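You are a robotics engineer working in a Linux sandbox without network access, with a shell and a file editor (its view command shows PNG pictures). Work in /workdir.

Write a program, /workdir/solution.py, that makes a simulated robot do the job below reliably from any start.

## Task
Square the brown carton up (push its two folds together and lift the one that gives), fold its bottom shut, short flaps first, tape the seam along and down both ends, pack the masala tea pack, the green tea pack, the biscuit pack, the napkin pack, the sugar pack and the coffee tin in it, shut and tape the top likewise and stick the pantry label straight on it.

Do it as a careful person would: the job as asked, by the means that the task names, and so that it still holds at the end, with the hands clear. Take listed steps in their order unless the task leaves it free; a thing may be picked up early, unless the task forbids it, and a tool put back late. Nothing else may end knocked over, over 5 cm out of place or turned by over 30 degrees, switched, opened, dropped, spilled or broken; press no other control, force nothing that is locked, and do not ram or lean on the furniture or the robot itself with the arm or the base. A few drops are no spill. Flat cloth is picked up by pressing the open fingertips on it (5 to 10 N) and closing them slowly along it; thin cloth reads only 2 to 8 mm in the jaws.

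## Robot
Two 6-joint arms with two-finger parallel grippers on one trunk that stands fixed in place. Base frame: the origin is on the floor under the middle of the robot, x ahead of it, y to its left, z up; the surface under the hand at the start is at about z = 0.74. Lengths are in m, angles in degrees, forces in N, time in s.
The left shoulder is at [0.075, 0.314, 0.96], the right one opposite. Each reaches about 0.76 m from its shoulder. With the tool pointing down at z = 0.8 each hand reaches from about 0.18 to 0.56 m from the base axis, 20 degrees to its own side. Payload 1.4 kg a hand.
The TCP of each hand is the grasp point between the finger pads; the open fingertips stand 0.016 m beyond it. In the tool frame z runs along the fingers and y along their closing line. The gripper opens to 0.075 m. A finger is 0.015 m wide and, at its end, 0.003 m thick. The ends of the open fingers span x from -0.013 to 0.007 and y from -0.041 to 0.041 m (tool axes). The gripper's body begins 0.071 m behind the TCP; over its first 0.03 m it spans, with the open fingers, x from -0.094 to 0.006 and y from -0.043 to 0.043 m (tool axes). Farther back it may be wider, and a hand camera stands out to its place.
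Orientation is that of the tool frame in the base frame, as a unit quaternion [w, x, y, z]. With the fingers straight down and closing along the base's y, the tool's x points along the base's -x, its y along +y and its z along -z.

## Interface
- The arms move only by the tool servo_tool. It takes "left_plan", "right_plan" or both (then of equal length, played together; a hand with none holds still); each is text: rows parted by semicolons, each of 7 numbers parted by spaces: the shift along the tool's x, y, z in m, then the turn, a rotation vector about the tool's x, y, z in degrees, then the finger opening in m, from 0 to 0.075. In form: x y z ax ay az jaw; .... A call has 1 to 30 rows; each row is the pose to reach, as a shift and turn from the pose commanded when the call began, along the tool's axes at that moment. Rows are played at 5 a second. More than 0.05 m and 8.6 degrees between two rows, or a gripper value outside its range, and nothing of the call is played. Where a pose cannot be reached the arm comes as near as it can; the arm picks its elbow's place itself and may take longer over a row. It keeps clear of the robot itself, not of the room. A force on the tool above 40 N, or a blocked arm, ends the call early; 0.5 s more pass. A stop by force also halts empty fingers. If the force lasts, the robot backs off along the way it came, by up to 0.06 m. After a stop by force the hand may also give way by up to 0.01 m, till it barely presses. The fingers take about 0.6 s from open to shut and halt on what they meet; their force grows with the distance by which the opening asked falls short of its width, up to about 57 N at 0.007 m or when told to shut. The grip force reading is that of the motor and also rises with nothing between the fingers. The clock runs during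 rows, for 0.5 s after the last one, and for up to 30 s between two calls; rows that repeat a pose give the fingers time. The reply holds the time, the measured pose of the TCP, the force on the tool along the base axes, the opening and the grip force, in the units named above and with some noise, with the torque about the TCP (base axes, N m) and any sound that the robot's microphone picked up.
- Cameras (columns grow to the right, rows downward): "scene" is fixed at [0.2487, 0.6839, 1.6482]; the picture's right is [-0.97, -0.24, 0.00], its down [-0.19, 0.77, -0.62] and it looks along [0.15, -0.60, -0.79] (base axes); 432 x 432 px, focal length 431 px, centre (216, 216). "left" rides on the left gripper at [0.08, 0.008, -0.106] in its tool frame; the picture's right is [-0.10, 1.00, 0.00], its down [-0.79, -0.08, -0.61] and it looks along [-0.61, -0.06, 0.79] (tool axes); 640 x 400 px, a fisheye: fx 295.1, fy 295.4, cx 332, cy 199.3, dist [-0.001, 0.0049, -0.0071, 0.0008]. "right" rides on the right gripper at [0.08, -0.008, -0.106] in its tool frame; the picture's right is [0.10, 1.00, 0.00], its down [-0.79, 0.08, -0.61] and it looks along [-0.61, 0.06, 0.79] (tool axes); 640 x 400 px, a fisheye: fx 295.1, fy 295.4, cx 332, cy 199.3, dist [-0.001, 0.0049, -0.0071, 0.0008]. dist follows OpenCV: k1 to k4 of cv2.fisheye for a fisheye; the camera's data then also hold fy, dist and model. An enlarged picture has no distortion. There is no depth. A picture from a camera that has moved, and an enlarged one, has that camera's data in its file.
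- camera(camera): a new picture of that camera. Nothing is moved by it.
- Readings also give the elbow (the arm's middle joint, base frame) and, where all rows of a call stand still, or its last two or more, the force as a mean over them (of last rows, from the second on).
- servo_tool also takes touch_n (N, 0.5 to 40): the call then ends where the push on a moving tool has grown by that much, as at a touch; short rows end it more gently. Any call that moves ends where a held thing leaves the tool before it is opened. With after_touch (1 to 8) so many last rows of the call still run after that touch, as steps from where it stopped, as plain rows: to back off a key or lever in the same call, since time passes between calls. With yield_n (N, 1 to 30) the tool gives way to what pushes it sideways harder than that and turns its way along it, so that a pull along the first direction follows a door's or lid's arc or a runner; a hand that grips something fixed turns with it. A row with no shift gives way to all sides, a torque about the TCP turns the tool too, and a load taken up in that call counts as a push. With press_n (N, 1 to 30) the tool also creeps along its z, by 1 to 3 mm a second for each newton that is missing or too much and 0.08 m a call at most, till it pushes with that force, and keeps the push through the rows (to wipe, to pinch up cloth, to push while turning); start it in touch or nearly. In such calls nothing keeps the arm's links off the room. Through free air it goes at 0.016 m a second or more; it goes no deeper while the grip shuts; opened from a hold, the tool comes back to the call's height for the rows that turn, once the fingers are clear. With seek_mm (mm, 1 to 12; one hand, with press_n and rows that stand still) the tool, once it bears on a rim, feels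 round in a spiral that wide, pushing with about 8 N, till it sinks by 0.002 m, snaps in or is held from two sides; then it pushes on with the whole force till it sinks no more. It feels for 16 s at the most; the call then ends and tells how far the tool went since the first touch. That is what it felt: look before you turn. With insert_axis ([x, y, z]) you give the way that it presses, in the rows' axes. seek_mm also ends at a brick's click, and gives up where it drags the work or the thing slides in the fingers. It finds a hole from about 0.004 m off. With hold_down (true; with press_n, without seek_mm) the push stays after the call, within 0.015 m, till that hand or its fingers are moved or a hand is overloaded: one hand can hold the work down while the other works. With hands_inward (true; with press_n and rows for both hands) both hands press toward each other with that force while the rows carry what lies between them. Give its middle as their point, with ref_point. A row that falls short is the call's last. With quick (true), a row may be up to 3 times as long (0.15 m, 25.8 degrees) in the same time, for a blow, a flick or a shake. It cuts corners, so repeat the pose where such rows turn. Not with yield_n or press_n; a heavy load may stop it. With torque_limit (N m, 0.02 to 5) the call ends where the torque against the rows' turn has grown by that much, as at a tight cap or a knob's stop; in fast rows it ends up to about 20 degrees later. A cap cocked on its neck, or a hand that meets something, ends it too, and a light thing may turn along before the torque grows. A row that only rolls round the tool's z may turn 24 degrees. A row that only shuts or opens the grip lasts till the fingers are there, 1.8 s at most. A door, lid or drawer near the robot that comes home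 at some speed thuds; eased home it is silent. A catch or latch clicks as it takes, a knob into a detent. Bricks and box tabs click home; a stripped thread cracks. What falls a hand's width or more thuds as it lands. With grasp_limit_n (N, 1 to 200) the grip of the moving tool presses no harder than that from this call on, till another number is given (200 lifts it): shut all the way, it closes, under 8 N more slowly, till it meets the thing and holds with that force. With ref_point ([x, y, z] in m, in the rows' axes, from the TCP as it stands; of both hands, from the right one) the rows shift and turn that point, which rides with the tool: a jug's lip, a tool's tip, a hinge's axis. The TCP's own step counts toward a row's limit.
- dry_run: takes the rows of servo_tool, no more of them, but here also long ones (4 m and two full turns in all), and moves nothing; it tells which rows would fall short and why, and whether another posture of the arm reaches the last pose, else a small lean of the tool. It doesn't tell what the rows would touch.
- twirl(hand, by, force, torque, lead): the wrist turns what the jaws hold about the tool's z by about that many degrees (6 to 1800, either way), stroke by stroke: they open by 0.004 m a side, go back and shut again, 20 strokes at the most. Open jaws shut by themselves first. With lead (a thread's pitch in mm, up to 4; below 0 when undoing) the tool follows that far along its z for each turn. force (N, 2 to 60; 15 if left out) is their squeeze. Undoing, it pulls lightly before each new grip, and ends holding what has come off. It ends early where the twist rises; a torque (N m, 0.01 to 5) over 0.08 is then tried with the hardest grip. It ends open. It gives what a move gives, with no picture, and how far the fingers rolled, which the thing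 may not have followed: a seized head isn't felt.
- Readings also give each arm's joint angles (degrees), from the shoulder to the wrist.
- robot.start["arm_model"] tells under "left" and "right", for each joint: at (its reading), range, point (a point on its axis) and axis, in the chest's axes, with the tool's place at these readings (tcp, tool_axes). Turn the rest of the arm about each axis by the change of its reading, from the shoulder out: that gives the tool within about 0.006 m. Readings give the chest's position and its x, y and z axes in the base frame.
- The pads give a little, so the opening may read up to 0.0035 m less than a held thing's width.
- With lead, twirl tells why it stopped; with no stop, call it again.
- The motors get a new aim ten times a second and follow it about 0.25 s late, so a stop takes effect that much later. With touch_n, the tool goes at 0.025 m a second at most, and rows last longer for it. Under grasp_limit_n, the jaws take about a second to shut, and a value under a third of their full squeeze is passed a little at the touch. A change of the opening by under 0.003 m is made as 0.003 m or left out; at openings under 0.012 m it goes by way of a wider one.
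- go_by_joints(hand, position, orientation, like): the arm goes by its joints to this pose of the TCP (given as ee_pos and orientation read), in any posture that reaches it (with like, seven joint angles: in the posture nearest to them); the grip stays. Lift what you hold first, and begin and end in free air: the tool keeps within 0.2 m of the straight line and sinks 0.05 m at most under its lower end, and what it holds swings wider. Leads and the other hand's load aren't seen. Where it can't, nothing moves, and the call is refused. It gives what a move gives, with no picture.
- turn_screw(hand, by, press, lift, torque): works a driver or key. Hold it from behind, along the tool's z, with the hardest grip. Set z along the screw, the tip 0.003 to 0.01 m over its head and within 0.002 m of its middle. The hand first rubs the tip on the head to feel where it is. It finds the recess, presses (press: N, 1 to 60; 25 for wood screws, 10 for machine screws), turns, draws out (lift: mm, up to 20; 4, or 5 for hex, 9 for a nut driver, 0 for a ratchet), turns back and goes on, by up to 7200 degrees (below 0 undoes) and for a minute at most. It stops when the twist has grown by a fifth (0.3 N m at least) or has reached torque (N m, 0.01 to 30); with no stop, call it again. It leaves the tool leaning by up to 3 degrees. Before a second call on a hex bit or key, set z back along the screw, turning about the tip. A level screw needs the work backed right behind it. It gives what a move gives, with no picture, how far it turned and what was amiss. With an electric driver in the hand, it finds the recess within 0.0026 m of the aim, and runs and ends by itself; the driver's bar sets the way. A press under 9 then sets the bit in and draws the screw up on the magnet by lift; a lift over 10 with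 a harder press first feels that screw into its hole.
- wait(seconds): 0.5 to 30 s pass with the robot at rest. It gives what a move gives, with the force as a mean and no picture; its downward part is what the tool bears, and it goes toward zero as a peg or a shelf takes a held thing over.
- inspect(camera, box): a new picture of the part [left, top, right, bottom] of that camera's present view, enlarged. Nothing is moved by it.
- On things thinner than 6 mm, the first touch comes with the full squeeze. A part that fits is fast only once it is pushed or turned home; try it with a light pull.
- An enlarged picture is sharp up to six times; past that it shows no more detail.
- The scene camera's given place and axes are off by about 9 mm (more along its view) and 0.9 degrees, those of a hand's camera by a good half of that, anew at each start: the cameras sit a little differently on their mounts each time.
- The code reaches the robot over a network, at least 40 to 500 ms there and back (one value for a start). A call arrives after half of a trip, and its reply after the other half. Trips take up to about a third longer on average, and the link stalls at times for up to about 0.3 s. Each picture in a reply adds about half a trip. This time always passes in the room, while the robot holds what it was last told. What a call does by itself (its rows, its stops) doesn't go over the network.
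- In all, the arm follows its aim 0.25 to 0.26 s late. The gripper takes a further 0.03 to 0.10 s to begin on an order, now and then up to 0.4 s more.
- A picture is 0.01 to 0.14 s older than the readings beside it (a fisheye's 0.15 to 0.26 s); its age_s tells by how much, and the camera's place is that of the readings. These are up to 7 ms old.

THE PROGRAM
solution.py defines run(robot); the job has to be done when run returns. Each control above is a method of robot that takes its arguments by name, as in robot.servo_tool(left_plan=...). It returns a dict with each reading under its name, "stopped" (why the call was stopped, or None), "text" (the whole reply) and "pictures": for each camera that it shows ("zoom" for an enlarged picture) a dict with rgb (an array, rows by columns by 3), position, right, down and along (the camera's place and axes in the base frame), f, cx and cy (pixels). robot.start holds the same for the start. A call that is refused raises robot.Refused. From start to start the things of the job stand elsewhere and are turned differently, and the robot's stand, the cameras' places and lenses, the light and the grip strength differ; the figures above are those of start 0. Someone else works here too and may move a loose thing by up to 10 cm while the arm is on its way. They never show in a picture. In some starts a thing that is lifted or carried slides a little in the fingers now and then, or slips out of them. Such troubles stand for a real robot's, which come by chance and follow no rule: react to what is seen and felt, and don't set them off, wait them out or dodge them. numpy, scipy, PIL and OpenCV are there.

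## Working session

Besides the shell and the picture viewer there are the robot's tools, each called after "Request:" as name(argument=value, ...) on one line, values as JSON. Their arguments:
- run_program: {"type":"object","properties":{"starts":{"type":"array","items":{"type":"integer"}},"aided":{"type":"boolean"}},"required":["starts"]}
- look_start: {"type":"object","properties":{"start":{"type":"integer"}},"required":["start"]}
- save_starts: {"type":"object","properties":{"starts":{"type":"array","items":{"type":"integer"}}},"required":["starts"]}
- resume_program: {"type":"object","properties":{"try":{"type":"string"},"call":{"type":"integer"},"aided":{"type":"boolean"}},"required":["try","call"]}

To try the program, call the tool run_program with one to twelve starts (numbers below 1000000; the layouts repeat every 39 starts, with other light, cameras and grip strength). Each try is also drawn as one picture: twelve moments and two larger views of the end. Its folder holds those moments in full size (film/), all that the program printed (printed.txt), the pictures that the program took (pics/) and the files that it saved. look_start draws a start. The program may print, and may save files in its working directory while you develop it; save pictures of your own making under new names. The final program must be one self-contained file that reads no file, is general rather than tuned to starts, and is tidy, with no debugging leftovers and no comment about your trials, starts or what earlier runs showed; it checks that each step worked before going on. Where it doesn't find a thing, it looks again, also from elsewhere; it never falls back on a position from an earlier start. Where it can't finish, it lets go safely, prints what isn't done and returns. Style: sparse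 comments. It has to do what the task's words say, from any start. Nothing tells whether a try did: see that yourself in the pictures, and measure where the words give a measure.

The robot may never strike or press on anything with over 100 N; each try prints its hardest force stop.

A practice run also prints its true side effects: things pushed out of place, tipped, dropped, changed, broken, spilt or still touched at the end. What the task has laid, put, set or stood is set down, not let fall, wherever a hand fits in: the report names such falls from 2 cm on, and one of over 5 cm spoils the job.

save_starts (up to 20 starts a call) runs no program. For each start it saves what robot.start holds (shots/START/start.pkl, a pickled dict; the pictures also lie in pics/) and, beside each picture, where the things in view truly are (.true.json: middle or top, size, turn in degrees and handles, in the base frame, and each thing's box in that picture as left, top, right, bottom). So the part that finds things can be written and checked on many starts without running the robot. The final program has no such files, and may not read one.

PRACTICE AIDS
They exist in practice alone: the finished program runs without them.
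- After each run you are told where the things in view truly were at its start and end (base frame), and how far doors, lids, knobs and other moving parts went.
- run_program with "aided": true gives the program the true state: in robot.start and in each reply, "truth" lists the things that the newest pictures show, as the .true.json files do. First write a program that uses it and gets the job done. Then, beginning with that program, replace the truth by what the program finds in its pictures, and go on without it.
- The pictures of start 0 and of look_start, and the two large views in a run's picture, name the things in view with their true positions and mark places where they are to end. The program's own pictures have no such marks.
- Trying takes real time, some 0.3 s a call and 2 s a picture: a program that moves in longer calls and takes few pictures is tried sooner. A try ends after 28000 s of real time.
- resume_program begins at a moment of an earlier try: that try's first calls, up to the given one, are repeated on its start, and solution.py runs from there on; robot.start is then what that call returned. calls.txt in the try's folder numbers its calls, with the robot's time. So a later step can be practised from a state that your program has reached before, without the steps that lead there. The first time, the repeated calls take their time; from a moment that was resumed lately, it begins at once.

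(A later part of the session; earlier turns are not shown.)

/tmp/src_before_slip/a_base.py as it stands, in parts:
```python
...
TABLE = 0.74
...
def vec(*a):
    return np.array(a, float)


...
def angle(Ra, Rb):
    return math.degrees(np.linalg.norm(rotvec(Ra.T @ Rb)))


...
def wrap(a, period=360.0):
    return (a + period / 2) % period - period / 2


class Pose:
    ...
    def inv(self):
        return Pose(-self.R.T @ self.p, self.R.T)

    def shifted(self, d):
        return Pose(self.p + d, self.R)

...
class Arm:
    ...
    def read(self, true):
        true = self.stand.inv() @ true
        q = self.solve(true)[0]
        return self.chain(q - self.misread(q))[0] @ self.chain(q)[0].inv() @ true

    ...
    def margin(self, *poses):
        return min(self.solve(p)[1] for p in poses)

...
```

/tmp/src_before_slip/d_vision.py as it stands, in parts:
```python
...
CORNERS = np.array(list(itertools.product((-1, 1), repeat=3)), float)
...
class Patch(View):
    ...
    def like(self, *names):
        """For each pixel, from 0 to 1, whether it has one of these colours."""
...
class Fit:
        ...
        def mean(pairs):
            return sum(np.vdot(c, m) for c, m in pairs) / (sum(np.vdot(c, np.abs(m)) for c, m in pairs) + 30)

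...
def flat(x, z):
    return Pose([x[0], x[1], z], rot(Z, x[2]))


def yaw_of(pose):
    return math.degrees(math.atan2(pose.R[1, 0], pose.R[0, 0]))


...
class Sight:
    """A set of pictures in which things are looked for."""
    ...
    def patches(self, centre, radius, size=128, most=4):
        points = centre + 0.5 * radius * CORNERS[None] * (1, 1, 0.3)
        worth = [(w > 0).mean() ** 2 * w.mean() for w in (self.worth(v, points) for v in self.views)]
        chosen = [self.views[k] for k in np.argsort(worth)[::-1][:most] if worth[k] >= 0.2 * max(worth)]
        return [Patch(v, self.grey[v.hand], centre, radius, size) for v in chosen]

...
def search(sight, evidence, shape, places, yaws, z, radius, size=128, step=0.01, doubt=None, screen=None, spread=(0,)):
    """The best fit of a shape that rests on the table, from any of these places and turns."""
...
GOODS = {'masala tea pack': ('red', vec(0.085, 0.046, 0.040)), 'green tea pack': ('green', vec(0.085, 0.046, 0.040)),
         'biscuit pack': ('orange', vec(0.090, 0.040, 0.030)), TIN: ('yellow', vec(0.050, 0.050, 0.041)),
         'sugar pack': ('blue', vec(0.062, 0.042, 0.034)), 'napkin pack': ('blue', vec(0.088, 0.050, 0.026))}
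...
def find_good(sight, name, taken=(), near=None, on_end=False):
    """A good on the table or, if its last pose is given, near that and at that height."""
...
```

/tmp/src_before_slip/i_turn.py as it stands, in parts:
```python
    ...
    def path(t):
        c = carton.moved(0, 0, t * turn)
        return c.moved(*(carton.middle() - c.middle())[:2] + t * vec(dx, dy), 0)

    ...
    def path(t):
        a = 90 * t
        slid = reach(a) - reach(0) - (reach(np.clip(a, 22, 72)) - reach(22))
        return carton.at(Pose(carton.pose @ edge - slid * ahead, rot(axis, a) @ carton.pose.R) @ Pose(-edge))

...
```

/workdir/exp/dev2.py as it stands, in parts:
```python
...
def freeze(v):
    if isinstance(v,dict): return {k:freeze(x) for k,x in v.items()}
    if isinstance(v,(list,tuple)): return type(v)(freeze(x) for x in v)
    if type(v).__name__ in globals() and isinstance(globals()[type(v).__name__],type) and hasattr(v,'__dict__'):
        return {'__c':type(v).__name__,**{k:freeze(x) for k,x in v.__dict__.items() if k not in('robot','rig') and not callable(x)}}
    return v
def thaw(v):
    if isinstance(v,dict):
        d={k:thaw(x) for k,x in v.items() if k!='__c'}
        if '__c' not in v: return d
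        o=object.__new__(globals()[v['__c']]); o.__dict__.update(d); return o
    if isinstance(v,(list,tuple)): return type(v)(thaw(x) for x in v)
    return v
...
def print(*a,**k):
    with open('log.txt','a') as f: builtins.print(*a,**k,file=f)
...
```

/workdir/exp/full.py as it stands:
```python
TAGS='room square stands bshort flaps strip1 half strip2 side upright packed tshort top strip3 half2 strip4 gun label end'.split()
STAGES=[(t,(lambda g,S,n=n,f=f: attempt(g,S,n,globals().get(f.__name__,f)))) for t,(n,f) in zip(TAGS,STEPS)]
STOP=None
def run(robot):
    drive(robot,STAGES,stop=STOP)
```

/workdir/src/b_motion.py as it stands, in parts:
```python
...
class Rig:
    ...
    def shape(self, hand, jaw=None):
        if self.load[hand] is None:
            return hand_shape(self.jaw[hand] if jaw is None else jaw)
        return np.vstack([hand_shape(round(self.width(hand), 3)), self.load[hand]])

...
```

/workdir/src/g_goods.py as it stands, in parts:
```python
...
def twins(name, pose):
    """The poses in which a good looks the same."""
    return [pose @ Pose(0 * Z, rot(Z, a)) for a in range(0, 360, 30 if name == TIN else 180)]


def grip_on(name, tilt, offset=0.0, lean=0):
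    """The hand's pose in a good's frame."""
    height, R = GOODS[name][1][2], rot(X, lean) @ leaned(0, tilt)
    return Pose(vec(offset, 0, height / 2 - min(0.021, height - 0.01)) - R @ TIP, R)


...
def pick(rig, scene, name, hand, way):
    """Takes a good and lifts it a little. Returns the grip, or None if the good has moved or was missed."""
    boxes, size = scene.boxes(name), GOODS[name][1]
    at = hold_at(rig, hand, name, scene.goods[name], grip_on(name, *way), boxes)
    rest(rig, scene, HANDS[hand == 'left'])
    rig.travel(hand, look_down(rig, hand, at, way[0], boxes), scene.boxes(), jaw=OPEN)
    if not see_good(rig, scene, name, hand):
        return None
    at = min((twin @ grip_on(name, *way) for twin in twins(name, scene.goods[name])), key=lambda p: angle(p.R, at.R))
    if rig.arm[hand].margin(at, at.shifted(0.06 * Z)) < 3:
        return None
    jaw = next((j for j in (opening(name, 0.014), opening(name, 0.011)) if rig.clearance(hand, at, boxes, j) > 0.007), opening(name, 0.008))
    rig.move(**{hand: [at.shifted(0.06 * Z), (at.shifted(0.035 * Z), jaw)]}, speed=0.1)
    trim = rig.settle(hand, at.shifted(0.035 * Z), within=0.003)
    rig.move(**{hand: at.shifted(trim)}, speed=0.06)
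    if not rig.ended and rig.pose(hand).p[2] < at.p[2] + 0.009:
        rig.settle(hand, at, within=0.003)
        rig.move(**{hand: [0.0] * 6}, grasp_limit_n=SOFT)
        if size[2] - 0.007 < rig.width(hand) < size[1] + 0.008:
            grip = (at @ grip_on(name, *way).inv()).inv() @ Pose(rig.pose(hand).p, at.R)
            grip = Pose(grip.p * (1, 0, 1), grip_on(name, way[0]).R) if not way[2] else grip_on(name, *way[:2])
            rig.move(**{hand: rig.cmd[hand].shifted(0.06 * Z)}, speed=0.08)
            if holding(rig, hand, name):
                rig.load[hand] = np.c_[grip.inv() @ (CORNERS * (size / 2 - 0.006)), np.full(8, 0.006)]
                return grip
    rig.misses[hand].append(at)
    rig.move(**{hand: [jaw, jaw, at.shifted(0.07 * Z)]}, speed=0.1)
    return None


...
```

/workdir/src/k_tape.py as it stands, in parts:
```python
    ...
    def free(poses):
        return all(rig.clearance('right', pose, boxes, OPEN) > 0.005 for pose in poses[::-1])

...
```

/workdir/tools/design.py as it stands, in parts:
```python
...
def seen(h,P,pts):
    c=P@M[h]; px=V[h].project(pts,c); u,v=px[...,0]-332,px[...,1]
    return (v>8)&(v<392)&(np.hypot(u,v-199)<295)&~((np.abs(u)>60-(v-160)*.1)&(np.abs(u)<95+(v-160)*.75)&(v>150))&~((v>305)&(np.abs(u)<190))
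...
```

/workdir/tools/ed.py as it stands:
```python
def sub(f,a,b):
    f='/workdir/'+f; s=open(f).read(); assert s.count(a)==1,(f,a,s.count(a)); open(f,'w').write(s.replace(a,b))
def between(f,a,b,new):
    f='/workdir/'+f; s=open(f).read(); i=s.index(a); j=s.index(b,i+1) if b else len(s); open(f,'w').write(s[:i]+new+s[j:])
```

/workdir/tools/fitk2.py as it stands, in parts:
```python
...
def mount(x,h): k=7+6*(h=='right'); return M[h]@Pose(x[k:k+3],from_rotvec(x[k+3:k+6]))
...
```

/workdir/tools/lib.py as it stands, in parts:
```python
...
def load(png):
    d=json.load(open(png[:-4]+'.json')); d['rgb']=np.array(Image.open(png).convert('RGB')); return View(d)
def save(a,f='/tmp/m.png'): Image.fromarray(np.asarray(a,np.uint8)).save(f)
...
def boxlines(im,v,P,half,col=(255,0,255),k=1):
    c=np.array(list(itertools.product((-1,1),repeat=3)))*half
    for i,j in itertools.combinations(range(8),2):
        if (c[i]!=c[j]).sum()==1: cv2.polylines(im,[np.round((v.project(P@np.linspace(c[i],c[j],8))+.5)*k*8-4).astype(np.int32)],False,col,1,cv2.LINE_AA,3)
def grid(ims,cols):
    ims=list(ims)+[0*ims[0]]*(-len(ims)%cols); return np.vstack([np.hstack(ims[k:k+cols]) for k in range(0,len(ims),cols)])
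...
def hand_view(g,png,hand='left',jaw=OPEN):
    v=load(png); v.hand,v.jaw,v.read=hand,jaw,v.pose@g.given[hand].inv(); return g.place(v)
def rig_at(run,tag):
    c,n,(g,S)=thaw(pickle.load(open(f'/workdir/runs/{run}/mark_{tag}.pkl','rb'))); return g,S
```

```bash
cd /workdir; cp -r src /tmp/src_before_pickloop; python3 - <<'E'
exec(open('/workdir/tools/ed.py').read())
sub('src/g_goods.py', """    at = min((twin @ grip_on(name, *way) for twin in twins(name, scene.goods[name])), key=lambda p: angle(p.R, at.R))
    if rig.arm[hand].margin(at, at.shifted(0.06 * Z)) < 3:
        return None
""", """    seen = min((twin @ grip_on(name, *way) for twin in twins(name, scene.goods[name])), key=lambda p: angle(p.R, at.R))
    options = [seen] + [Pose(seen.p, at.R)] * int(angle(seen.R, at.R) < 10)
    options = [p for p in options if rig.arm[hand].margin(p, p.shifted(0.06 * Z)) >= 3]
    if not options:
        rig.misses[hand].append(at)
        return None
    at = options[0]
""")
E
cat tools/lib.py; cat exp/dev.py exp/dev2.py | head -120; grep -n "napkin" runs/123_start432/log.txt | head -30; ls runs | tail -50
```

```text
import glob,json,sys,pickle,os
from PIL import Image
src=''.join(open(f).read() for f in sorted(glob.glob('/workdir/src/*.py')))+open('/workdir/exp/dev.py').read()+open('/workdir/exp/dev2.py').read()
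exec(compile(src,'lib','exec'))
def load(png):
    d=json.load(open(png[:-4]+'.json')); d['rgb']=np.array(Image.open(png).convert('RGB')); return View(d)
def save(a,f='/tmp/m.png'): Image.fromarray(np.asarray(a,np.uint8)).save(f)
def lastrun(): return sorted(glob.glob('/workdir/runs/*'))[-1]
def truths(s):
    T={}
    for c in ['scene','right','left']:
        for t in json.load(open(f'/workdir/shots/{s}/pics/000_{c}.true.json'))['things']: T[t['name']]=t
    return T
def start(s): return pickle.load(open(f'/workdir/shots/{s}/start.pkl','rb'))
S0=start(0)
ARM={h:Arm(S0['arm_model'][h],np.array(S0['chest position'])) for h in HANDS}
ITEMS=['masala tea pack','green tea pack','biscuit pack','napkin pack','sugar pack','coffee tin']
def carton0(s):
    T=truths(s)
    if 'brown carton' in T: c=T['brown carton']; return Pose([*c['centre'][:2],TABLE],rot(Z,c['yaw']+90))
    for n,off in (('left wall',(0,.04)),('back wall',(0,-.17))):
        t=T.get('brown carton '+n)
        if t:
            R=rot(Z,math.degrees(math.atan2(-t['axis'][1],-t['axis'][0]))); return Pose(vec(*t['centre'][:2],TABLE)-R@vec(*off,0),R)
def surveyed(run):
    """offline rig, calibrated views, seen points, truth"""
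    S,pics,T=pickle.load(open(f'/workdir/runs/{run}/survey.pkl','rb'))
    class Rb: start=S
    g=_Rig(Rb); views=[]
    for h,p,jaw in pics[:14]:
        v=View(p); v.hand,v.jaw,v.read=h,jaw,v.pose@g.given[h].inv(); views.append(g.place(v))
    f=f'/workdir/runs/{run}/calib.pkl'
    if os.path.exists(f):
        z,m,pts=pickle.load(open(f,'rb'))
        for h in HANDS: g.arm[h].zero=z[h]; g.mount[h]=Pose(*m[h])
        for v in views: g.place(v)
    else:
        pts=calibrate(g,views); pickle.dump(({h:g.arm[h].zero for h in HANDS},{h:(g.mount[h].p,g.mount[h].R) for h in HANDS},pts),open(f,'wb'))
    return g,views,pts,T
def boxlines(im,v,P,half,col=(255,0,255),k=1):
    c=np.array(list(itertools.product((-1,1),repeat=3)))*half
    for i,j in itertools.combinations(range(8),2):
        if (c[i]!=c[j]).sum()==1: cv2.polylines(im,[np.round((v.project(P@np.linspace(c[i],c[j],8))+.5)*k*8-4).astype(np.int32)],False,col,1,cv2.LINE_AA,3)
def grid(ims,cols):
    ims=list(ims)+[0*ims[0]]*(-len(ims)%cols); return np.vstack([np.hstack(ims[k:k+cols]) for k in range(0,len(ims),cols)])
import builtins; print=builtins.print
np.set_printoptions(suppress=True,linewidth=200,precision=3)
BaseRig=_Rig
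def stocked(run):
    """offline rig, calibrated views, points, truth from either kind of survey"""
    f=f'/workdir/runs/{run}/stocked.pkl'
    if os.path.exists(f): return thaw(pickle.load(open(f,'rb')))
    if os.path.exists(f'/workdir/runs/{run}/stock.pkl'):
        g,views,touches,T=thaw(pickle.load(open(f'/workdir/runs/{run}/stock.pkl','rb'))); pts=calibrate(g,views,touches)
    else:
        g,views,pts,T=surveyed(run); g.grey={h:table_colour([v for v in views if v.hand==h]) for h in HANDS}
    pickle.dump(freeze((g,views,pts,T)),open(f,'wb')); return g,views,pts,T
def hand_view(g,png,hand='left',jaw=OPEN):
    v=load(png); v.hand,v.jaw,v.read=hand,jaw,v.pose@g.given[hand].inv(); return g.place(v)
def rig_at(run,tag):
    c,n,(g,S)=thaw(pickle.load(open(f'/workdir/runs/{run}/mark_{tag}.pkl','rb'))); return g,S


# ---- dev
import pickle,os,glob
_Rig=Rig
def truth(r):
    t = r.get('truth') or []
    if isinstance(t, dict): t = t.get('things', t)
    return {x['name']: x for x in t}
def gun_truth(T):
    t=T['red tape gun']; R=rot(Z,t['yaw'])
    return Pose(np.array(t['centre'])+R@vec(0.037,0.0095,0),R)
def gun_full(g,T):
    t=T['red tape gun']; c,h=np.array(t['centre']),np.array(t['handles'][0])
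    gy=g.pose('right').R[:,1]
    d=c-h
    gy=gy*np.sign(gy@d) if abs(gy@d)>0.006 else gy
    e=unit(d); n=unit(gy-e*(e@gy)); a=math.atan2(0.0175,0.093)
    gx=e*math.cos(a)-n*math.sin(a); gy=e*math.sin(a)+n*math.cos(a)
    R=np.column_stack([gx,gy,np.cross(gx,gy)])
    return Pose(c+R@vec(0.037,0.0095,0),R)
def start_no(): return int(os.getcwd().split('start')[-1])
def theta(T):
    for n in ('left','right'):
        if f'brown carton {n} wall' in T: return T[f'brown carton {n} wall']['now']
    return 180-T['brown carton back wall']['now']
def wall_frames(th):
    t=0.00175; c,s=math.cos(math.radians(th)),math.sin(math.radians(th))
    e=vec(0,-c,s); n=vec(0,s,c); a=vec(0,-0.125,t); b=vec(0,0.125,t)
    return dict(front=(vec(0,0,0),Z,None), right=(a+0.085*e-t*n,n,a), left=(b+0.085*e+t*n,-n,b+0.17*e), back=(vec(0,0,t)+0.17*e+t*Z,-Z,a+0.17*e))
def carton_pose(T):
    """(pose of the front wall's centre, theta) from whatever parts are seen"""
    def fit(th):
        W=wall_frames(th); A,B=[],[]
        for n,t in T.items():
            w=n.split()[2:]
            if not n.startswith('brown carton') or w==['inside']: continue
            if not w: A.append(0*Z); B.append(t['centre']); continue
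            c,nn,pv=W[w[0]]
            if w[1]=='wall': A+=[c,pv]; B+=[t['centre'],t['pivot']]; continue
            d=X if w[1]=='top' else -X; a=math.radians(t['now']); p=c+0.0505*d
            A+=[p,p+0.0425*(math.cos(a)*d+math.sin(a)*nn)]; B+=[t['pivot'],t['centre']]
        A,B=np.array(A),np.array(B); R=Rotation.align_vectors(B-B.mean(0),A-A.mean(0))[0].as_matrix()
        P=Pose(B.mean(0)-R@A.mean(0),R); return P,np.abs(P@A-B).max()
    try: th=theta(T)
    except KeyError: th=min(np.arange(60,110,1.0),key=lambda a:fit(a)[1])
    return fit(th)[0],th
def carton_mid(T):
    P,th=carton_pose(T); W=wall_frames(th); return Pose(P@((W['left'][0]+W['right'][0])/2),P.R),th
def flaps(T):
    return ' '.join(''.join(w[0] for w in n.split()[2:4])+f"={t['now']:.0f}" for n,t in sorted(T.items()) if n.endswith('flap') and abs(t['now'])>1.5)
def cstate(T):
    try: M,th=carton_mid(T)
    except Exception as e: return 'unseen'
    return f"M {np.round(M.p,3).tolist()} rv {np.round(np.degrees(rotvec(M.R))).astype(int).tolist()} th {th:.0f} {flaps(T)}"


# ---- dev layer 2: logging robot, state snapshots
import time
def freeze(v):
    if isinstance(v,dict): return {k:freeze(x) for k,x in v.items()}
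    if isinstance(v,(list,tuple)): return type(v)(freeze(x) for x in v)
    if type(v).__name__ in globals() and isinstance(globals()[type(v).__name__],type) and hasattr(v,'__dict__'):
        return {'__c':type(v).__name__,**{k:freeze(x) for k,x in v.__dict__.items() if k not in('robot','rig') and not callable(x)}}
    return v
def thaw(v):
        d={k:thaw(x) for k,x in v.items() if k!='__c'}
        if '__c' not in v: return d
        o=object.__new__(globals()[v['__c']]); o.__dict__.update(d); return o
    if isinstance(v,(list,tuple)): return type(v)(thaw(x) for x in v)
    return v
class Spy:
    def __init__(s,robot): s.r=robot; s.start=robot.start; s.T=dict(truth(robot.start)); s.now=dict(s.T); s.n=0; s.t0=time.time()
    def __getattr__(s,k):
        f=getattr(s.r,k)
        if k=='Refused' or not callable(f): return f
        def call(**a):
            r=f(**a); s.n+=1; s.now=truth(r); s.T.update(s.now); return r
        return call
def mark(g,tag,*state):
    """snapshot for resuming: resume at the printed call"""
    g.wait(0.5) if hasattr(g,'wait') else setattr(g,'last',g.robot.wait(seconds=0.5))
    pickle.dump((g.last['clock'],g.robot.n,freeze((g,)+state)),open(f'mark_{tag}.pkl','wb'))
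    print(f'[{tag} call {g.robot.n} t={g.last["clock"]:.0f} real {time.time()-g.robot.t0:.0f}]')
def restore(robot,run,tag):
    c,n,st=pickle.load(open(f'/workdir/runs/{run}/mark_{tag}.pkl','rb')); st=thaw(st); g=st[0]
    g.__dict__.setdefault('weight',dict.fromkeys(HANDS)); g.heard=''; g.__dict__.setdefault('misses',{h:[] for h in HANDS})
    st[1].__dict__.setdefault('creased',[]); st[1].__dict__.setdefault('found',None)
    old={h:g.reading(h) for h in HANDS}; g.robot=Spy(robot); g.robot.n=n; g.last=robot.start
    d=max(np.linalg.norm(g.reading(h).p-old[h].p) for h in HANDS)
    if d>0.002: print('RESUME MISMATCH',d)
    return st
def keepviews(g,tag,views):
    pickle.dump((freeze(views),dict(g.robot.T),g.grey,dict(g.robot.now)),open(f'views_{tag}.pkl','wb'))
def off(P,Q,per=360): return f"{np.round((P.p-Q.p)[:2]*1000).astype(int).tolist()} {wrap(yaw_of(P)-yaw_of(Q),per):.1f}"
def true_sheet(T):
    P=carton_pose({n:t for n,t in T.items()})[0]; return Pose([*P.p[:2],TABLE],rot(Z,yaw_of(P)))
def scene_errors(S,T):
    t=T['pantry label']; o=['label '+off(S.label,Pose(t['centre'],rot(Z,t['yaw']+90)),180),'gun '+off(S.gun,gun_truth(T))]
    if S.sheet is not None: o.append('sheet '+off(S.sheet,true_sheet(T),180))
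    o+=[n[:3]+' '+off(P,Pose(T[n]['centre'],rot(Z,T[n]['yaw'])),180 if 'tin' not in n else .01) for n,P in S.goods.items()]
    print(' | '.join(o))
Rig=_Rig
def rp(g,tag):
    print(' ',tag,*[f"{h[0]} F{np.round(g.force(h)).astype(int).tolist()} w{g.width(h)}" for h in HANDS if np.linalg.norm(g.force(h))>2.5 or g.jaw[h]==0],cstate(g.robot.now),(g.ended or '')[:50])
def true_good(g,n):
    t=g.robot.T[n]; return Pose(t['centre'],rot(Z,t['yaw']))
def traced(name,say):
    f=globals()[name]
    def w(*a,**k):
        r=f(*a,**k); s=hasattr(a[0],'robot') and _safe(say)(r,*a,**k)
        if s: print(f't{a[0].last["clock"]:.0f} c{a[0].robot.n} {name}',s,(a[0].ended or '')[:60])
        return r
    globals()[name]=w
def carton_err(g,C):
    try: M,th=carton_mid(g.robot.now)
    except Exception: return 'unseen'
    y=M.R[:,1]; z=M.R[:,0]*np.sign(M.R[:,0]@C.pose.R[:,2]); y=y*np.sign(y@C.pose.R[:,1]); e=M.R@vec(0,-cosd(th),sind(th)); x=cross(y,z); e*=np.sign(e@x)
    return f"at {np.round(C.middle(),3).tolist()} yaw {C.yaw():.1f} err {np.round(1000*(C.middle()-M.p)).astype(int).tolist()} {wrap(C.yaw()-math.degrees(math.atan2(-y[0],y[1])),180):.1f} skew {C.skew:.1f}/{math.degrees(math.asin(e@y)):.1f} {[round(v) for v in C.flaps.values()]} {flaps(g.robot.now)}"
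111_start161
111_start163
111_start166
112_start163
113_start163
114_start163
115_start195
115_start200
115_start202
115_start205
115_start207
115_start217
115_start220
115_start221
116_start195
117_start195
118_start195
119_start224
119_start225
119_start226
119_start231
119_start233
119_start234
119_start238
119_start243
120_start224
120_start225
120_start226
120_start231
120_start233
120_start234
120_start238
120_start243
121_start233
122_start403
122_start404
122_start405
122_start409
122_start417
122_start422
122_start423
122_start427
123_start405
123_start427
123_start429
123_start430
123_start431
123_start432
123_start433
123_start434
```

```bash
cd /workdir; grep -n "see_good" exp/full.py; grep -h "see_good nap" runs/123_start432/*.txt | head -20; grep -c "see_good nap" runs/1[12]*/trace.txt | grep -v ":0" | wc -l; ls runs/123_start432 | head -40; nproc
```

```text
t216 c140 see_good nap True err [-1, 16] 19.3 
t222 c145 see_good nap True err [-1, 21] 33.5 
t387 c225 see_good nap False err [-5, 29] -89.0 
t390 c227 see_good nap False err [-4, 2] 1.1 
t393 c229 see_good nap True err [0, 16] 21.4 
t400 c235 see_good nap True err [-6, 8] 0.8 
t1600 c771 see_good nap True err [-4, 21] 23.3 
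t1601 c773 see_good nap True err [-6, 7] 0.6 
t1621 c785 see_good nap True err [-5, 4] -0.5 
0
calls.txt
carton_0291.pkl
carton_0303.pkl
carton_0317.pkl
carton_0330.pkl
carton_0344.pkl
carton_0360.pkl
carton_0373.pkl
carton_0386.pkl
carton_0396.pkl
carton_0461.pkl
carton_0517.pkl
carton_0529.pkl
carton_0538.pkl
carton_0547.pkl
carton_0556.pkl
carton_0582.pkl
carton_0637.pkl
carton_0649.pkl
carton_0661.pkl
carton_0671.pkl
carton_0704.pkl
carton_0745.pkl
carton_0768.pkl
carton_0814.pkl
carton_0845.pkl
carton_0878.pkl
carton_0888.pkl
carton_0901.pkl
carton_0915.pkl
carton_0928.pkl
carton_0951.pkl
carton_0965.pkl
carton_0975.pkl
carton_1000.pkl
carton_1056.pkl
carton_1068.pkl
carton_1078.pkl
carton_1088.pkl
carton_1097.pkl
2
```

```bash
cd /workdir; cat exp/full.py | head -70; grep -l "see_good nap" runs/1[012]*/*.txt | head -80; grep -h "see_good nap" runs/1[012]*/log.txt | awk '{print $NF}' | head -0
```

```text
TAGS='room square stands bshort flaps strip1 half strip2 side upright packed tshort top strip3 half2 strip4 gun label end'.split()
STAGES=[(t,(lambda g,S,n=n,f=f: attempt(g,S,n,globals().get(f.__name__,f)))) for t,(n,f) in zip(TAGS,STEPS)]
STOP=None
def run(robot):
    drive(robot,STAGES,stop=STOP)
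runs/102_start18/log.txt
runs/104_start40/log.txt
runs/104_start41/log.txt
runs/104_start45/log.txt
runs/104_start47/log.txt
runs/104_start50/log.txt
runs/104_start55/log.txt
runs/104_start56/log.txt
runs/106_start105/log.txt
runs/106_start106/log.txt
runs/106_start110/log.txt
runs/106_start112/log.txt
runs/106_start97/log.txt
runs/106_start98/log.txt
runs/108_start105/log.txt
runs/109_start120/log.txt
runs/109_start121/log.txt
runs/109_start126/log.txt
runs/109_start130/log.txt
runs/109_start140/log.txt
runs/110_start121/log.txt
runs/110_start126/log.txt
runs/110_start141/log.txt
runs/110_start150/log.txt
runs/110_start152/log.txt
runs/111_start121/log.txt
runs/111_start126/log.txt
runs/111_start166/log.txt
runs/119_start224/log.txt
runs/119_start225/log.txt
runs/119_start233/log.txt
runs/119_start238/log.txt
runs/119_start243/log.txt
runs/120_start224/log.txt
runs/120_start225/log.txt
runs/120_start226/log.txt
runs/120_start231/log.txt
runs/120_start233/log.txt
runs/120_start234/log.txt
runs/120_start238/log.txt
runs/120_start243/log.txt
runs/121_start233/log.txt
runs/123_start405/log.txt
runs/123_start427/log.txt
runs/123_start429/log.txt
runs/123_start430/log.txt
runs/123_start431/log.txt
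runs/123_start432/log.txt
runs/123_start433/log.txt
runs/123_start434/log.txt
```

```bash
cd /workdir; grep -h "see_good nap" runs/1[012]*/log.txt | awk '{y=$8; if (y<0) y=-y; print $5, (y>10?"bad":(y>4?"mid":"ok"))}' | sort | uniq -c; grep -H "see_good nap True" runs/1[012]*/log.txt | awk '{y=$8; if (y<0) y=-y; if (y>4) print}'; grep -n "see_good" exp/*.py | head; grep -n "def hand_view" -A2 tools/lib.py
```

```text
     10 False bad
     57 False mid
     20 False ok
     40 True bad
     18 True mid
     49 True ok
runs/104_start41/log.txt:t1620 c629 see_good nap True err [-1, -5] -2.3 
runs/104_start55/log.txt:t310 c157 see_good nap True err [-15, 5] -2.7 
runs/106_start105/log.txt:t326 c179 see_good nap True err [11, 4] -0.3 
runs/106_start112/log.txt:t1506 c641 see_good nap True err [-7, 8] 1.0 
runs/106_start97/log.txt:t266 c163 see_good nap True err [-6, -12] -1.5 
runs/106_start98/log.txt:t1600 c678 see_good nap True err [-6, 4] -0.6 
runs/109_start120/log.txt:t239 c147 see_good nap True err [-4, 4] -0.2 
runs/109_start126/log.txt:t203 c116 see_good nap True err [-13, -6] -0.8 
runs/109_start126/log.txt:t1393 c617 see_good nap True err [-7, -6] 0.3 
runs/110_start121/log.txt:t263 c166 see_good nap True err [2, -7] 0.2 
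runs/110_start126/log.txt:t200 c113 see_good nap True err [-13, -7] -0.7 
runs/110_start141/log.txt:t1796 c835 see_good nap True err [1, -5] -1.8 
runs/110_start141/log.txt:t1849 c859 see_good nap True err [4, -6] -0.4 
runs/110_start141/log.txt:t2055 c970 see_good nap True err [2, -6] -1.1 
runs/111_start126/log.txt:t196 c112 see_good nap True err [-15, -6] -1.3 
runs/119_start238/log.txt:t302 c185 see_good nap True err [-1, -5] 0.0 
runs/119_start243/log.txt:t201 c113 see_good nap True err [-15, -9] -2.8 
runs/120_start225/log.txt:t362 c210 see_good nap True err [7, 4] -0.3 
runs/120_start225/log.txt:t1912 c868 see_good nap True err [9, 5] 1.8 
runs/120_start225/log.txt:t1940 c883 see_good nap True err [12, 6] 0.7 
runs/120_start226/log.txt:t1314 c615 see_good nap True err [-8, -6] 1.7 
runs/120_start226/log.txt:t1337 c627 see_good nap True err [-8, -5] -1.0 
runs/120_start234/log.txt:t1341 c638 see_good nap True err [1, 5] 2.3 
runs/120_start238/log.txt:t236 c145 see_good nap True err [3, -7] -3.9 
runs/120_start243/log.txt:t199 c113 see_good nap True err [-15, -8] -2.9 
runs/120_start243/log.txt:t1388 c596 see_good nap True err [-9, -9] -1.2 
runs/123_start405/log.txt:t1348 c617 see_good nap True err [-7, 4] 0.5 
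runs/123_start427/log.txt:t1497 c658 see_good nap True err [17, -12] -1.7 
runs/123_start427/log.txt:t1500 c661 see_good nap True err [11, -7] 1.2 
runs/123_start427/log.txt:t1521 c675 see_good nap True err [12, -9] -3.8 
runs/123_start430/log.txt:t1528 c718 see_good nap True err [-9, 4] 0.4 
runs/123_start432/log.txt:t400 c235 see_good nap True err [-6, 8] 0.8 
runs/123_start432/log.txt:t1601 c773 see_good nap True err [-6, 7] 0.6 
runs/123_start432/log.txt:t1621 c785 see_good nap True err [-5, 4] -0.5 
runs/123_start434/log.txt:t1501 c636 see_good nap True err [-5, 5] -0.2 
exp/dev2.py:76:traced('see_good',lambda r,g,S,n,h: f"{n[:3]} {r} err {off(S.goods[n],true_good(g,n),per(n))}")
58:def hand_view(g,png,hand='left',jaw=OPEN):
59-    v=load(png); v.hand,v.jaw,v.read=hand,jaw,v.pose@g.given[hand].inv(); return g.place(v)
60-def rig_at(run,tag):
```

```bash
cd /workdir; grep -H "see_good nap" runs/1[012]*/log.txt | awk '{y=$9; if (y<0) y=-y; if (y>4) print}'; grep -H "see_good nap" runs/1[012]*/log.txt | wc -l
```

```text
runs/109_start121/log.txt:t1126 c635 see_good nap False err [182, -86] -56.9 
runs/109_start121/log.txt:t1596 c889 see_good nap False err [56, -47] 63.5 
runs/109_start121/log.txt:t1926 c1071 see_good nap False err [104, -37] -55.3 
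runs/109_start121/log.txt:t1929 c1073 see_good nap False err [2, -8] -6.0 
runs/111_start166/log.txt:t204 c141 see_good nap True err [-7, 3] -8.8 
runs/123_start429/log.txt:t1330 c667 see_good nap True err [-1, 11] 11.2 
runs/123_start432/log.txt:t216 c140 see_good nap True err [-1, 16] 19.3 
runs/123_start432/log.txt:t222 c145 see_good nap True err [-1, 21] 33.5 
runs/123_start432/log.txt:t387 c225 see_good nap False err [-5, 29] -89.0 
runs/123_start432/log.txt:t393 c229 see_good nap True err [0, 16] 21.4 
runs/123_start432/log.txt:t1600 c771 see_good nap True err [-4, 21] 23.3 
194
```

```bash
cd /workdir; cat > tools/t_nap.py <<'E'
exec(open('/workdir/tools/lib.py').read())
import re
n='napkin pack'; D=[]
for log in sorted(glob.glob('/workdir/runs/1[12]*/log.txt')):
    R=os.path.dirname(log)+'/'; run=os.path.basename(R[:-1])
    L=[l for l in open(log) if 'see_good nap' in l]
    if not L or not os.path.exists(R+'mark_stock.pkl'): continue
    try: g,S=rig_at(run,'stock')
    except Exception as e: continue
    cams=[c for c in (l.split() for l in open(R+'calls.txt')) if c[-1] in('camera','inspect')]
    P=sorted(glob.glob(R+'pics/*.png'),key=lambda f:int(os.path.basename(f).split('_')[0])); P=[p for p in P if not os.path.basename(p).startswith('000')]
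    if len(P)!=len(cams): print(run,'mismatch',len(P),len(cams)); continue
    pic={int(c[0]):p for c,p in zip(cams,P)}
    for l in L:
        m=re.search(r'c(\d+) see_good nap (\w+) err \[(-?\d+), (-?\d+)\] (-?[\d.]+)',l); c=int(m[1])
        if c not in pic: continue
        hand='left' if 'left' in os.path.basename(pic[c]) else 'right'
        v=hand_view(g,pic[c],hand); s=Sight(g,[v]); tcp=(v.pose@g.mount[hand].inv())
        near=flat((*tcp.p[:2],0),TABLE+.013)
        best=max((find_good(s,n,[],flat((*tcp.p[:2],y),TABLE+.013)) for y in (0,60,120)),key=lambda f:f[1])
        pose,q=best
        T=flat((pose.p[0],pose.p[1],yaw_of(pose)-float(m[5])),pose.p[2])
        if abs(float(m[5]))>5: T=flat((pose.p[0]-int(m[3])/1e3,pose.p[1]-int(m[4])/1e3,yaw_of(T)),T.p[2])
        D.append((run,c,freeze(v),g.grey,freeze(T),float(m[5]),q)); print(run,c,m[2],m[5],round(q,2),flush=True)
pickle.dump(D,open('/tmp/nap.pkl','wb'))
E
timeout 560 python3 tools/t_nap.py | tail -150 | awk '{printf "%s:%s:%s:%s  ",$1,$2,$4,$5} END{print ""}'
```

```text
110_start121:164:0.2:0.0  110_start121:166:0.2:0.49  110_start126:113:-0.7:0.93  110_start141:732:0.4:0.86  110_start141:739:-0.5:0.83  110_start141:741:0.1:0.81  110_start141:755:1.4:0.89  110_start141:758:-2.6:0.89  110_start141:766:-0.5:0.89  110_start141:774:-1.1:0.88  110_start141:782:-0.7:0.88  110_start141:818:-0.4:0.0  110_start141:820:1.4:0.71  110_start141:833:-2.4:0.83  110_start141:835:-1.8:0.84  110_start141:851:-1.1:0.86  110_start141:859:-0.4:0.85  110_start141:872:-0.4:0.89  110_start141:875:-1.1:0.88  110_start141:889:0.1:0.85  110_start141:892:-3.4:0.81  110_start141:894:-2.1:0.81  110_start141:907:-0.9:0.8  110_start141:910:0.6:0.68  110_start141:931:-0.5:0.84  110_start141:934:-0.4:0.67  110_start141:948:0.1:0.79  110_start141:968:-2.7:0.0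  110_start141:970:-1.1:0.88  110_start141:983:-0.8:0.87  110_start141:986:-0.6:0.68  110_start141:1003:-0.6:0.9  110_start150:694:-1.3:0.85  110_start152:746:-2.6:0.87  111_start121:163:-0.4:0.0  111_start121:165:-0.4:0.46  111_start126:112:-1.3:0.92  111_start166:141:-8.8:0.87  119_start224:151:0.3:0.92  119_start225:180:0.2:0.0  119_start225:182:0.2:0.54  119_start225:209:1.2:0.0  119_start225:211:1.2:0.61  119_start233:170:2.3:0.0  119_start233:172:2.3:0.64  119_start238:183:0.0:0.0  119_start238:185:0.0:0.6  119_start243:113:-2.8:0.9  120_start224:153:0.3:0.9  120_start224:659:0.2:0.88  120_start225:180:0.9:0.0  120_start225:182:0.9:0.55  120_start225:208:-0.3:0.0  120_start225:210:-0.3:0.25  120_start225:236:0.6:0.0  120_start225:238:0.6:0.56  120_start225:868:1.8:0.79  120_start225:870:1.3:0.85  120_start225:883:0.7:0.89  120_start226:615:1.7:0.77  120_start226:627:-1.0:0.88  120_start231:713:-0.0:0.68  120_start231:730:-0.5:0.84  120_start233:153:1.7:0.9  120_start233:772:1.4:0.9  120_start234:638:2.3:0.84  120_start238:145:-3.9:0.67  120_start238:782:0.5:0.87  120_start243:113:-2.9:0.89  120_start243:596:-1.2:0.8  123_start405:617:0.5:0.88  123_start427:658:-1.7:0.87  123_start427:661:1.2:0.84  123_start427:675:-3.8:0.88  123_start429:667:11.2:0.72  123_start430:718:0.4:0.88  123_start431:137:0.6:0.9  123_start431:652:-0.1:0.87  123_start431:665:-0.1:0.89  123_start432:140:19.3:0.82  123_start432:145:33.5:0.82  123_start432:225:-89.0:0.89  123_start432:227:1.1:0.89  123_start432:229:21.4:0.86  123_start432:235:0.8:0.82  123_start432:771:23.3:0.81  123_start432:773:0.6:0.88  123_start432:785:-0.5:0.88  123_start433:147:-0.4:0.91  123_start433:737:-0.3:0.88  123_start434:636:-0.2:0.88  
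```

```bash
cd /workdir; cat > tools/t_nap2.py <<'E'
exec(open('/workdir/tools/lib.py').read())
D=[d for d in pickle.load(open('/tmp/nap.pkl','rb')) if d[6]>.66 and abs(d[5])<50]
n='napkin pack'; size=GOODS[n][1]; body=CORNERS*size/2
def ev(kind):
    def e(p):
        if kind=='old': own,neg=np.maximum(p.like('blue'),p.white-p.cream),p.cream
        if kind=='nocream': own,neg=np.maximum(p.like('blue'),p.white),0
        if kind=='neutral': own,neg=np.maximum(p.like('blue'),p.white-p.cream),0
        if kind=='half': own,neg=np.maximum(p.like('blue'),p.white-.5*p.cream),0
        return cv2.morphologyEx(own-p.table-neg-p.like('card'),cv2.MORPH_CLOSE,np.ones((5,5)))
    return e
class G: pass
for run,c,v,grey,T,err,q in D:
    v,T=thaw(v),thaw(T); g=G(); g.grey=grey; s=Sight(g,[v]); o=[]
    for kind in ('old','nocream','neutral','half'):
        pose,qq=search(s,ev(kind),[body[1::2],body],[T.p+vec(.004,.004,0)],yaw_of(T)+4+vec(-30,-15,0,15,30),T.p[2],.08,128,.006,.1)
        o.append((wrap(yaw_of(pose)-yaw_of(T),180),1000*np.linalg.norm(pose.p-T.p),qq))
    if max(abs(a[0]) for a in o)>3.5 or min(a[2] for a in o)<.7: print(run,c,err,' | '.join('%5.1f %2.0f %.2f'%a for a in o),flush=True)
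print(len(D))
E
timeout 560 python3 tools/t_nap2.py
```

```text
110_start141 739 -0.5   4.7  1 0.83 |   4.7  1 0.84 |   4.7  1 0.84 |   4.7  1 0.84
110_start141 782 -0.7  -3.5  1 0.88 |  -3.5  1 0.89 |  -3.5  1 0.89 |  -3.5  1 0.89
110_start141 820 1.4  -6.0  5 0.67 |  -4.5  4 0.71 |  -4.6  5 0.68 |  -4.6  5 0.69
110_start141 910 0.6  -0.3  0 0.67 |  -0.3  1 0.83 |   0.0  1 0.74 |  -0.3  1 0.79
110_start141 934 -0.4  -5.3  3 0.64 |  -5.3  3 0.72 |  -5.3  3 0.67 |  -5.3  3 0.69
111_start166 141 -8.8  -9.6  5 0.87 |  -6.3  6 0.86 |  -7.0  7 0.88 |  -6.5  7 0.89
120_start231 713 -0.0  -0.5  1 0.68 |  -0.6  1 0.76 |  -0.6  1 0.73 |  -0.6  1 0.75
120_start238 145 -3.9  -1.6  2 0.59 |  -3.9  2 0.61 |  -3.4  2 0.61 |  -3.9  2 0.61
123_start427 675 -3.8  -3.1  1 0.87 |  -4.8  1 0.88 |  -4.8  1 0.88 |  -4.8  1 0.88
123_start429 667 11.2   7.0  9 0.72 |   8.1  9 0.81 |   7.0  9 0.77 |   7.0  9 0.79
123_start432 140 19.3  16.9 15 0.69 |  17.8 15 0.68 |  17.8 15 0.68 |  17.8 15 0.68
123_start432 145 33.5  34.0 20 0.78 |  34.0 20 0.79 |  34.0 20 0.78 |  34.0 20 0.78
123_start432 229 21.4  21.8 16 0.74 |  20.3 15 0.74 |  21.8 16 0.74 |  21.8 16 0.74
123_start432 771 23.3  19.3 19 0.82 |  18.4 19 0.82 |  19.2 19 0.82 |  18.8 19 0.82
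123_start433 737 -0.3   3.7  3 0.88 |   3.7  3 0.88 |   3.7  3 0.88 |   3.7  3 0.88
70
```

```bash
cd /workdir; cat > /tmp/t.py <<'E'
exec(open('/workdir/tools/lib.py').read())
D=[d for d in pickle.load(open('/tmp/nap.pkl','rb')) if (d[0][-3:],d[1]) in (('432',140),('432',771),('429',667),('166',141))]
n='napkin pack'; size=GOODS[n][1]
class G: pass
ims=[]
for run,c,v,grey,T,err,q in D:
    v,T=thaw(v),thaw(T); g=G(); g.grey=grey; s=Sight(g,[v])
    p=s.patches(T.p,.08,256)[0]; im=np.ascontiguousarray(p.rgb.astype(np.uint8)); raw=im.copy(); boxlines(im,p,T,size/2)
    gr=lambda a: np.dstack([np.clip(a,0,255)]*3)
    ims+=[raw,im,gr(127+127*np.clip(p.white-p.table,-1,1)*p.free),gr(127+300*p.light),gr(255*p.like('blue'))]
    print(run,c,np.percentile(p.light[p.free],(10,30,50,70,90,97)))
save(grid(ims,5))
E
python3 /tmp/t.py
```

```text
111_start166 141 [-0.44  -0.25  -0.059  0.118  0.346  0.393]
123_start429 667 [-0.329 -0.137 -0.008  0.07   0.155  0.413]
123_start432 140 [-0.629 -0.345 -0.078  0.08   0.196  0.354]
123_start432 771 [-0.478 -0.105 -0.013  0.052  0.137  0.397]
```

View /tmp/m.png

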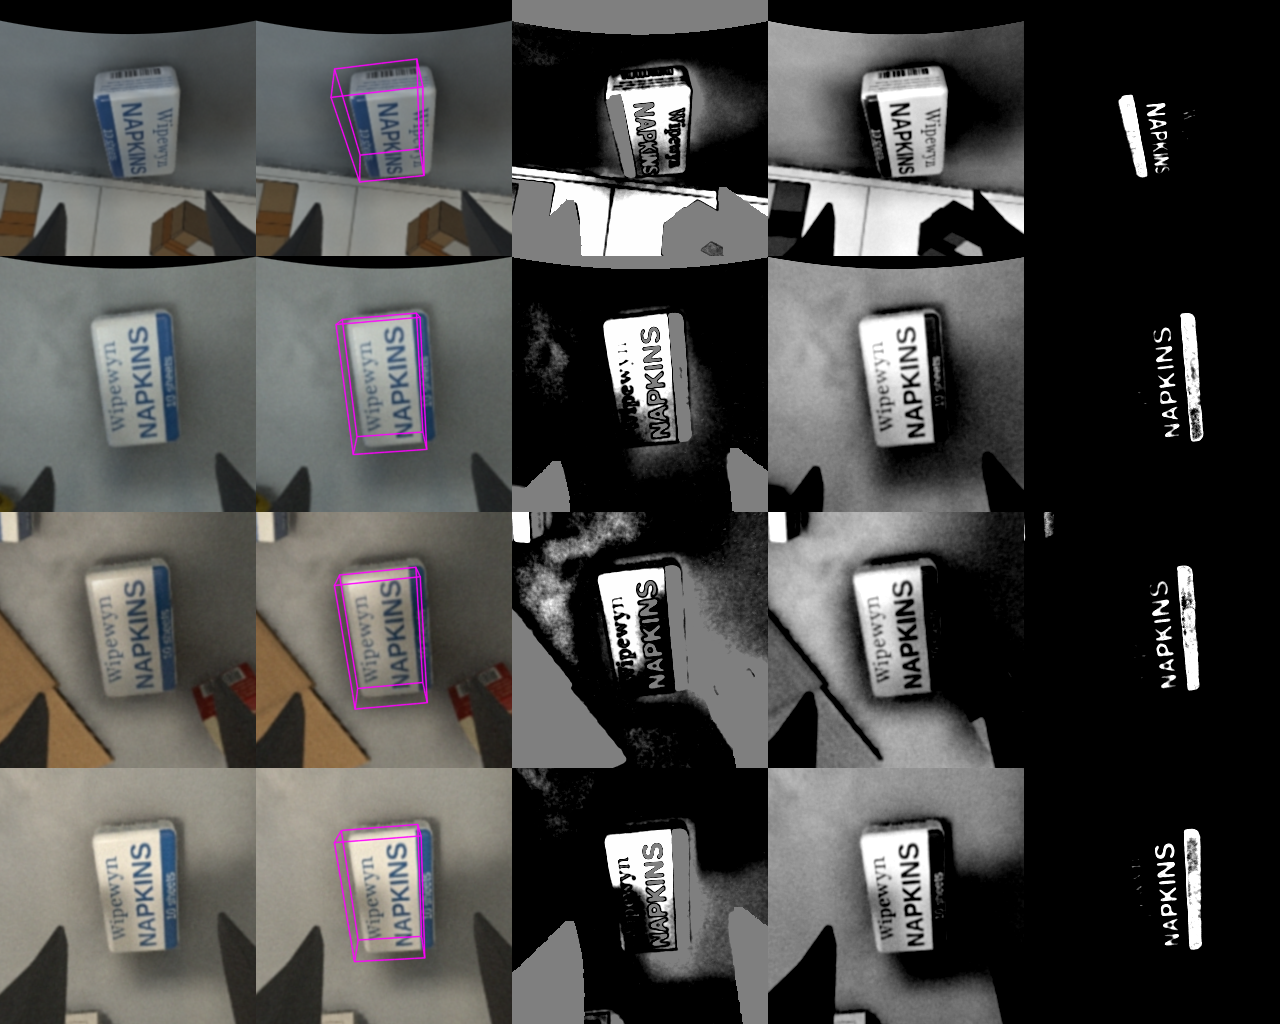

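```bash
cd /workdir; cat > tools/t_nap2.py <<'E'
exec(open('/workdir/tools/lib.py').read())
D=[d for d in pickle.load(open('/tmp/nap.pkl','rb')) if d[6]>.45 and abs(d[5])<50]
n='napkin pack'; size=GOODS[n][1]; body=CORNERS*size/2
def ev(kind):
    def e(p):
        own,table=np.maximum(p.like('blue'),p.white-p.cream),p.table
        if kind!='old':
            k=p.light.shape[0]; f=p.free.astype(np.float32); sg=k/(12 if kind!='C' else 20)
            around=cv2.GaussianBlur(p.light*f,(0,0),sg)/(cv2.GaussianBlur(f,(0,0),sg)+1e-3)
            lighter=np.clip((p.light-around-0.1)/0.1,0,1)*(np.linalg.norm(p.tint,axis=2)<.3)
            own=np.maximum(own,lighter-p.cream); table=table*(1-lighter)
            if kind=='B': table=np.maximum(table,.5*p.like('grey')*(1-own))
        return cv2.morphologyEx(own-table-p.cream-p.like('card'),cv2.MORPH_CLOSE,np.ones((5,5)))
    return e
class G: pass
A=[]
for run,c,v,grey,T,err,q in D:
    v,T=thaw(v),thaw(T); g=G(); g.grey=grey; s=Sight(g,[v]); o=[]
    for kind in ('old','A','B','C'):
        pose,qq=search(s,ev(kind),[body[1::2],body],[T.p+vec(.004,.004,0)],yaw_of(T)+4+vec(-30,-15,0,15,30),T.p[2],.08,128,.006,.1)
        o.append((wrap(yaw_of(pose)-yaw_of(T),180),1000*np.linalg.norm(pose.p-T.p),qq))
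    A.append(o)
    if max(abs(a[0]) for a in o)>3.5 or min(a[2] for a in o)<.7: print(run,c,err,' | '.join('%5.1f %2.0f %.2f'%a for a in o),flush=True)
print(len(D),np.abs(A).mean(0))
E
timeout 560 python3 tools/t_nap2.py
```

```text
110_start121 166 0.2   9.1  7 0.51 |  30.7 26 0.29 |  28.4 26 0.52 |  34.1 24 0.35
110_start141 739 -0.5   4.7  1 0.83 |   5.5  1 0.86 |   3.2  1 0.85 |   5.0  1 0.85
110_start141 741 0.1  -0.7  1 0.82 |   4.6  3 0.84 |   8.0  2 0.84 |   4.2  2 0.84
110_start141 782 -0.7  -3.5  1 0.88 |  -3.5  1 0.89 |  -3.5  1 0.88 |  -3.5  1 0.88
110_start141 820 1.4  -6.0  5 0.67 |   1.6  0 0.89 |  -0.3  1 0.87 |   2.1  1 0.85
110_start141 859 -0.4   0.4  1 0.85 |   3.6  1 0.87 |   0.1  0 0.86 |   0.2  1 0.87
110_start141 910 0.6  -0.3  0 0.67 |  -0.3  1 0.90 |   0.0  1 0.88 |  -0.3  1 0.86
110_start141 934 -0.4  -5.3  3 0.64 |  -0.8  2 0.91 |  -2.2  2 0.89 |  -0.6  1 0.87
111_start121 165 -0.4  15.5 34 0.40 |  32.8 27 0.26 |  34.0 27 0.51 |  36.4 26 0.33
111_start166 141 -8.8  -9.6  5 0.87 |  -5.7  8 0.92 |  -5.0  8 0.89 |  -5.3  7 0.91
119_start225 182 0.2  -0.7  4 0.46 |  -0.5  0 0.79 |   0.3  4 0.74 |   0.3  1 0.72
119_start225 211 1.2   1.2  4 0.85 |  11.4 15 0.52 |  12.7 14 0.63 | -86.8 27 0.92
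119_start233 172 2.3   2.0  5 0.62 |   2.5  5 0.90 |   2.0  5 0.88 |   2.2  2 0.89
119_start238 185 0.0   0.7  1 0.58 |   0.2  1 0.51 |  -0.1  1 0.52 |   0.4  1 0.55
120_start225 182 0.9   9.1  3 0.46 |   0.1  2 0.79 |  -0.8  6 0.74 |   0.1  2 0.72
120_start225 238 0.6   7.9  3 0.75 |   8.0  3 0.75 |   6.6  3 0.77 |  10.9  6 0.66
120_start231 713 -0.0  -0.5  1 0.68 |  -0.5  1 0.79 |  -0.5  1 0.78 |  -0.5  1 0.75
120_start238 145 -3.9  -1.6  2 0.59 |  -3.3  3 0.55 |  -3.1  3 0.56 |  -1.8  3 0.57
123_start427 675 -3.8  -3.1  1 0.87 |  -4.8  1 0.89 |  -4.8  1 0.88 |  -4.8  1 0.89
123_start429 667 11.2   7.0  9 0.72 |   3.1  9 0.86 |   3.1  9 0.84 |   2.6  9 0.83
123_start432 140 19.3  16.9 15 0.69 |   1.5 10 0.93 |   2.0  9 0.90 |   1.6 10 0.92
123_start432 145 33.5  34.0 20 0.78 |  34.2 21 0.87 |  33.9 19 0.83 |  34.2 21 0.85
123_start432 229 21.4  21.8 16 0.74 |   6.4  8 0.91 |   2.1  5 0.88 |  12.0 12 0.84
123_start432 771 23.3  19.3 19 0.82 |  13.4 16 0.86 |   0.6 10 0.80 |  15.3 17 0.86
123_start433 737 -0.3   3.7  3 0.88 |   3.8  3 0.89 |   4.1  1 0.88 |   3.8  3 0.89
78 [[3.147 2.639 0.808]
 [3.042 2.674 0.85 ]
 [2.891 2.73  0.842]
 [4.136 2.811 0.846]]
```

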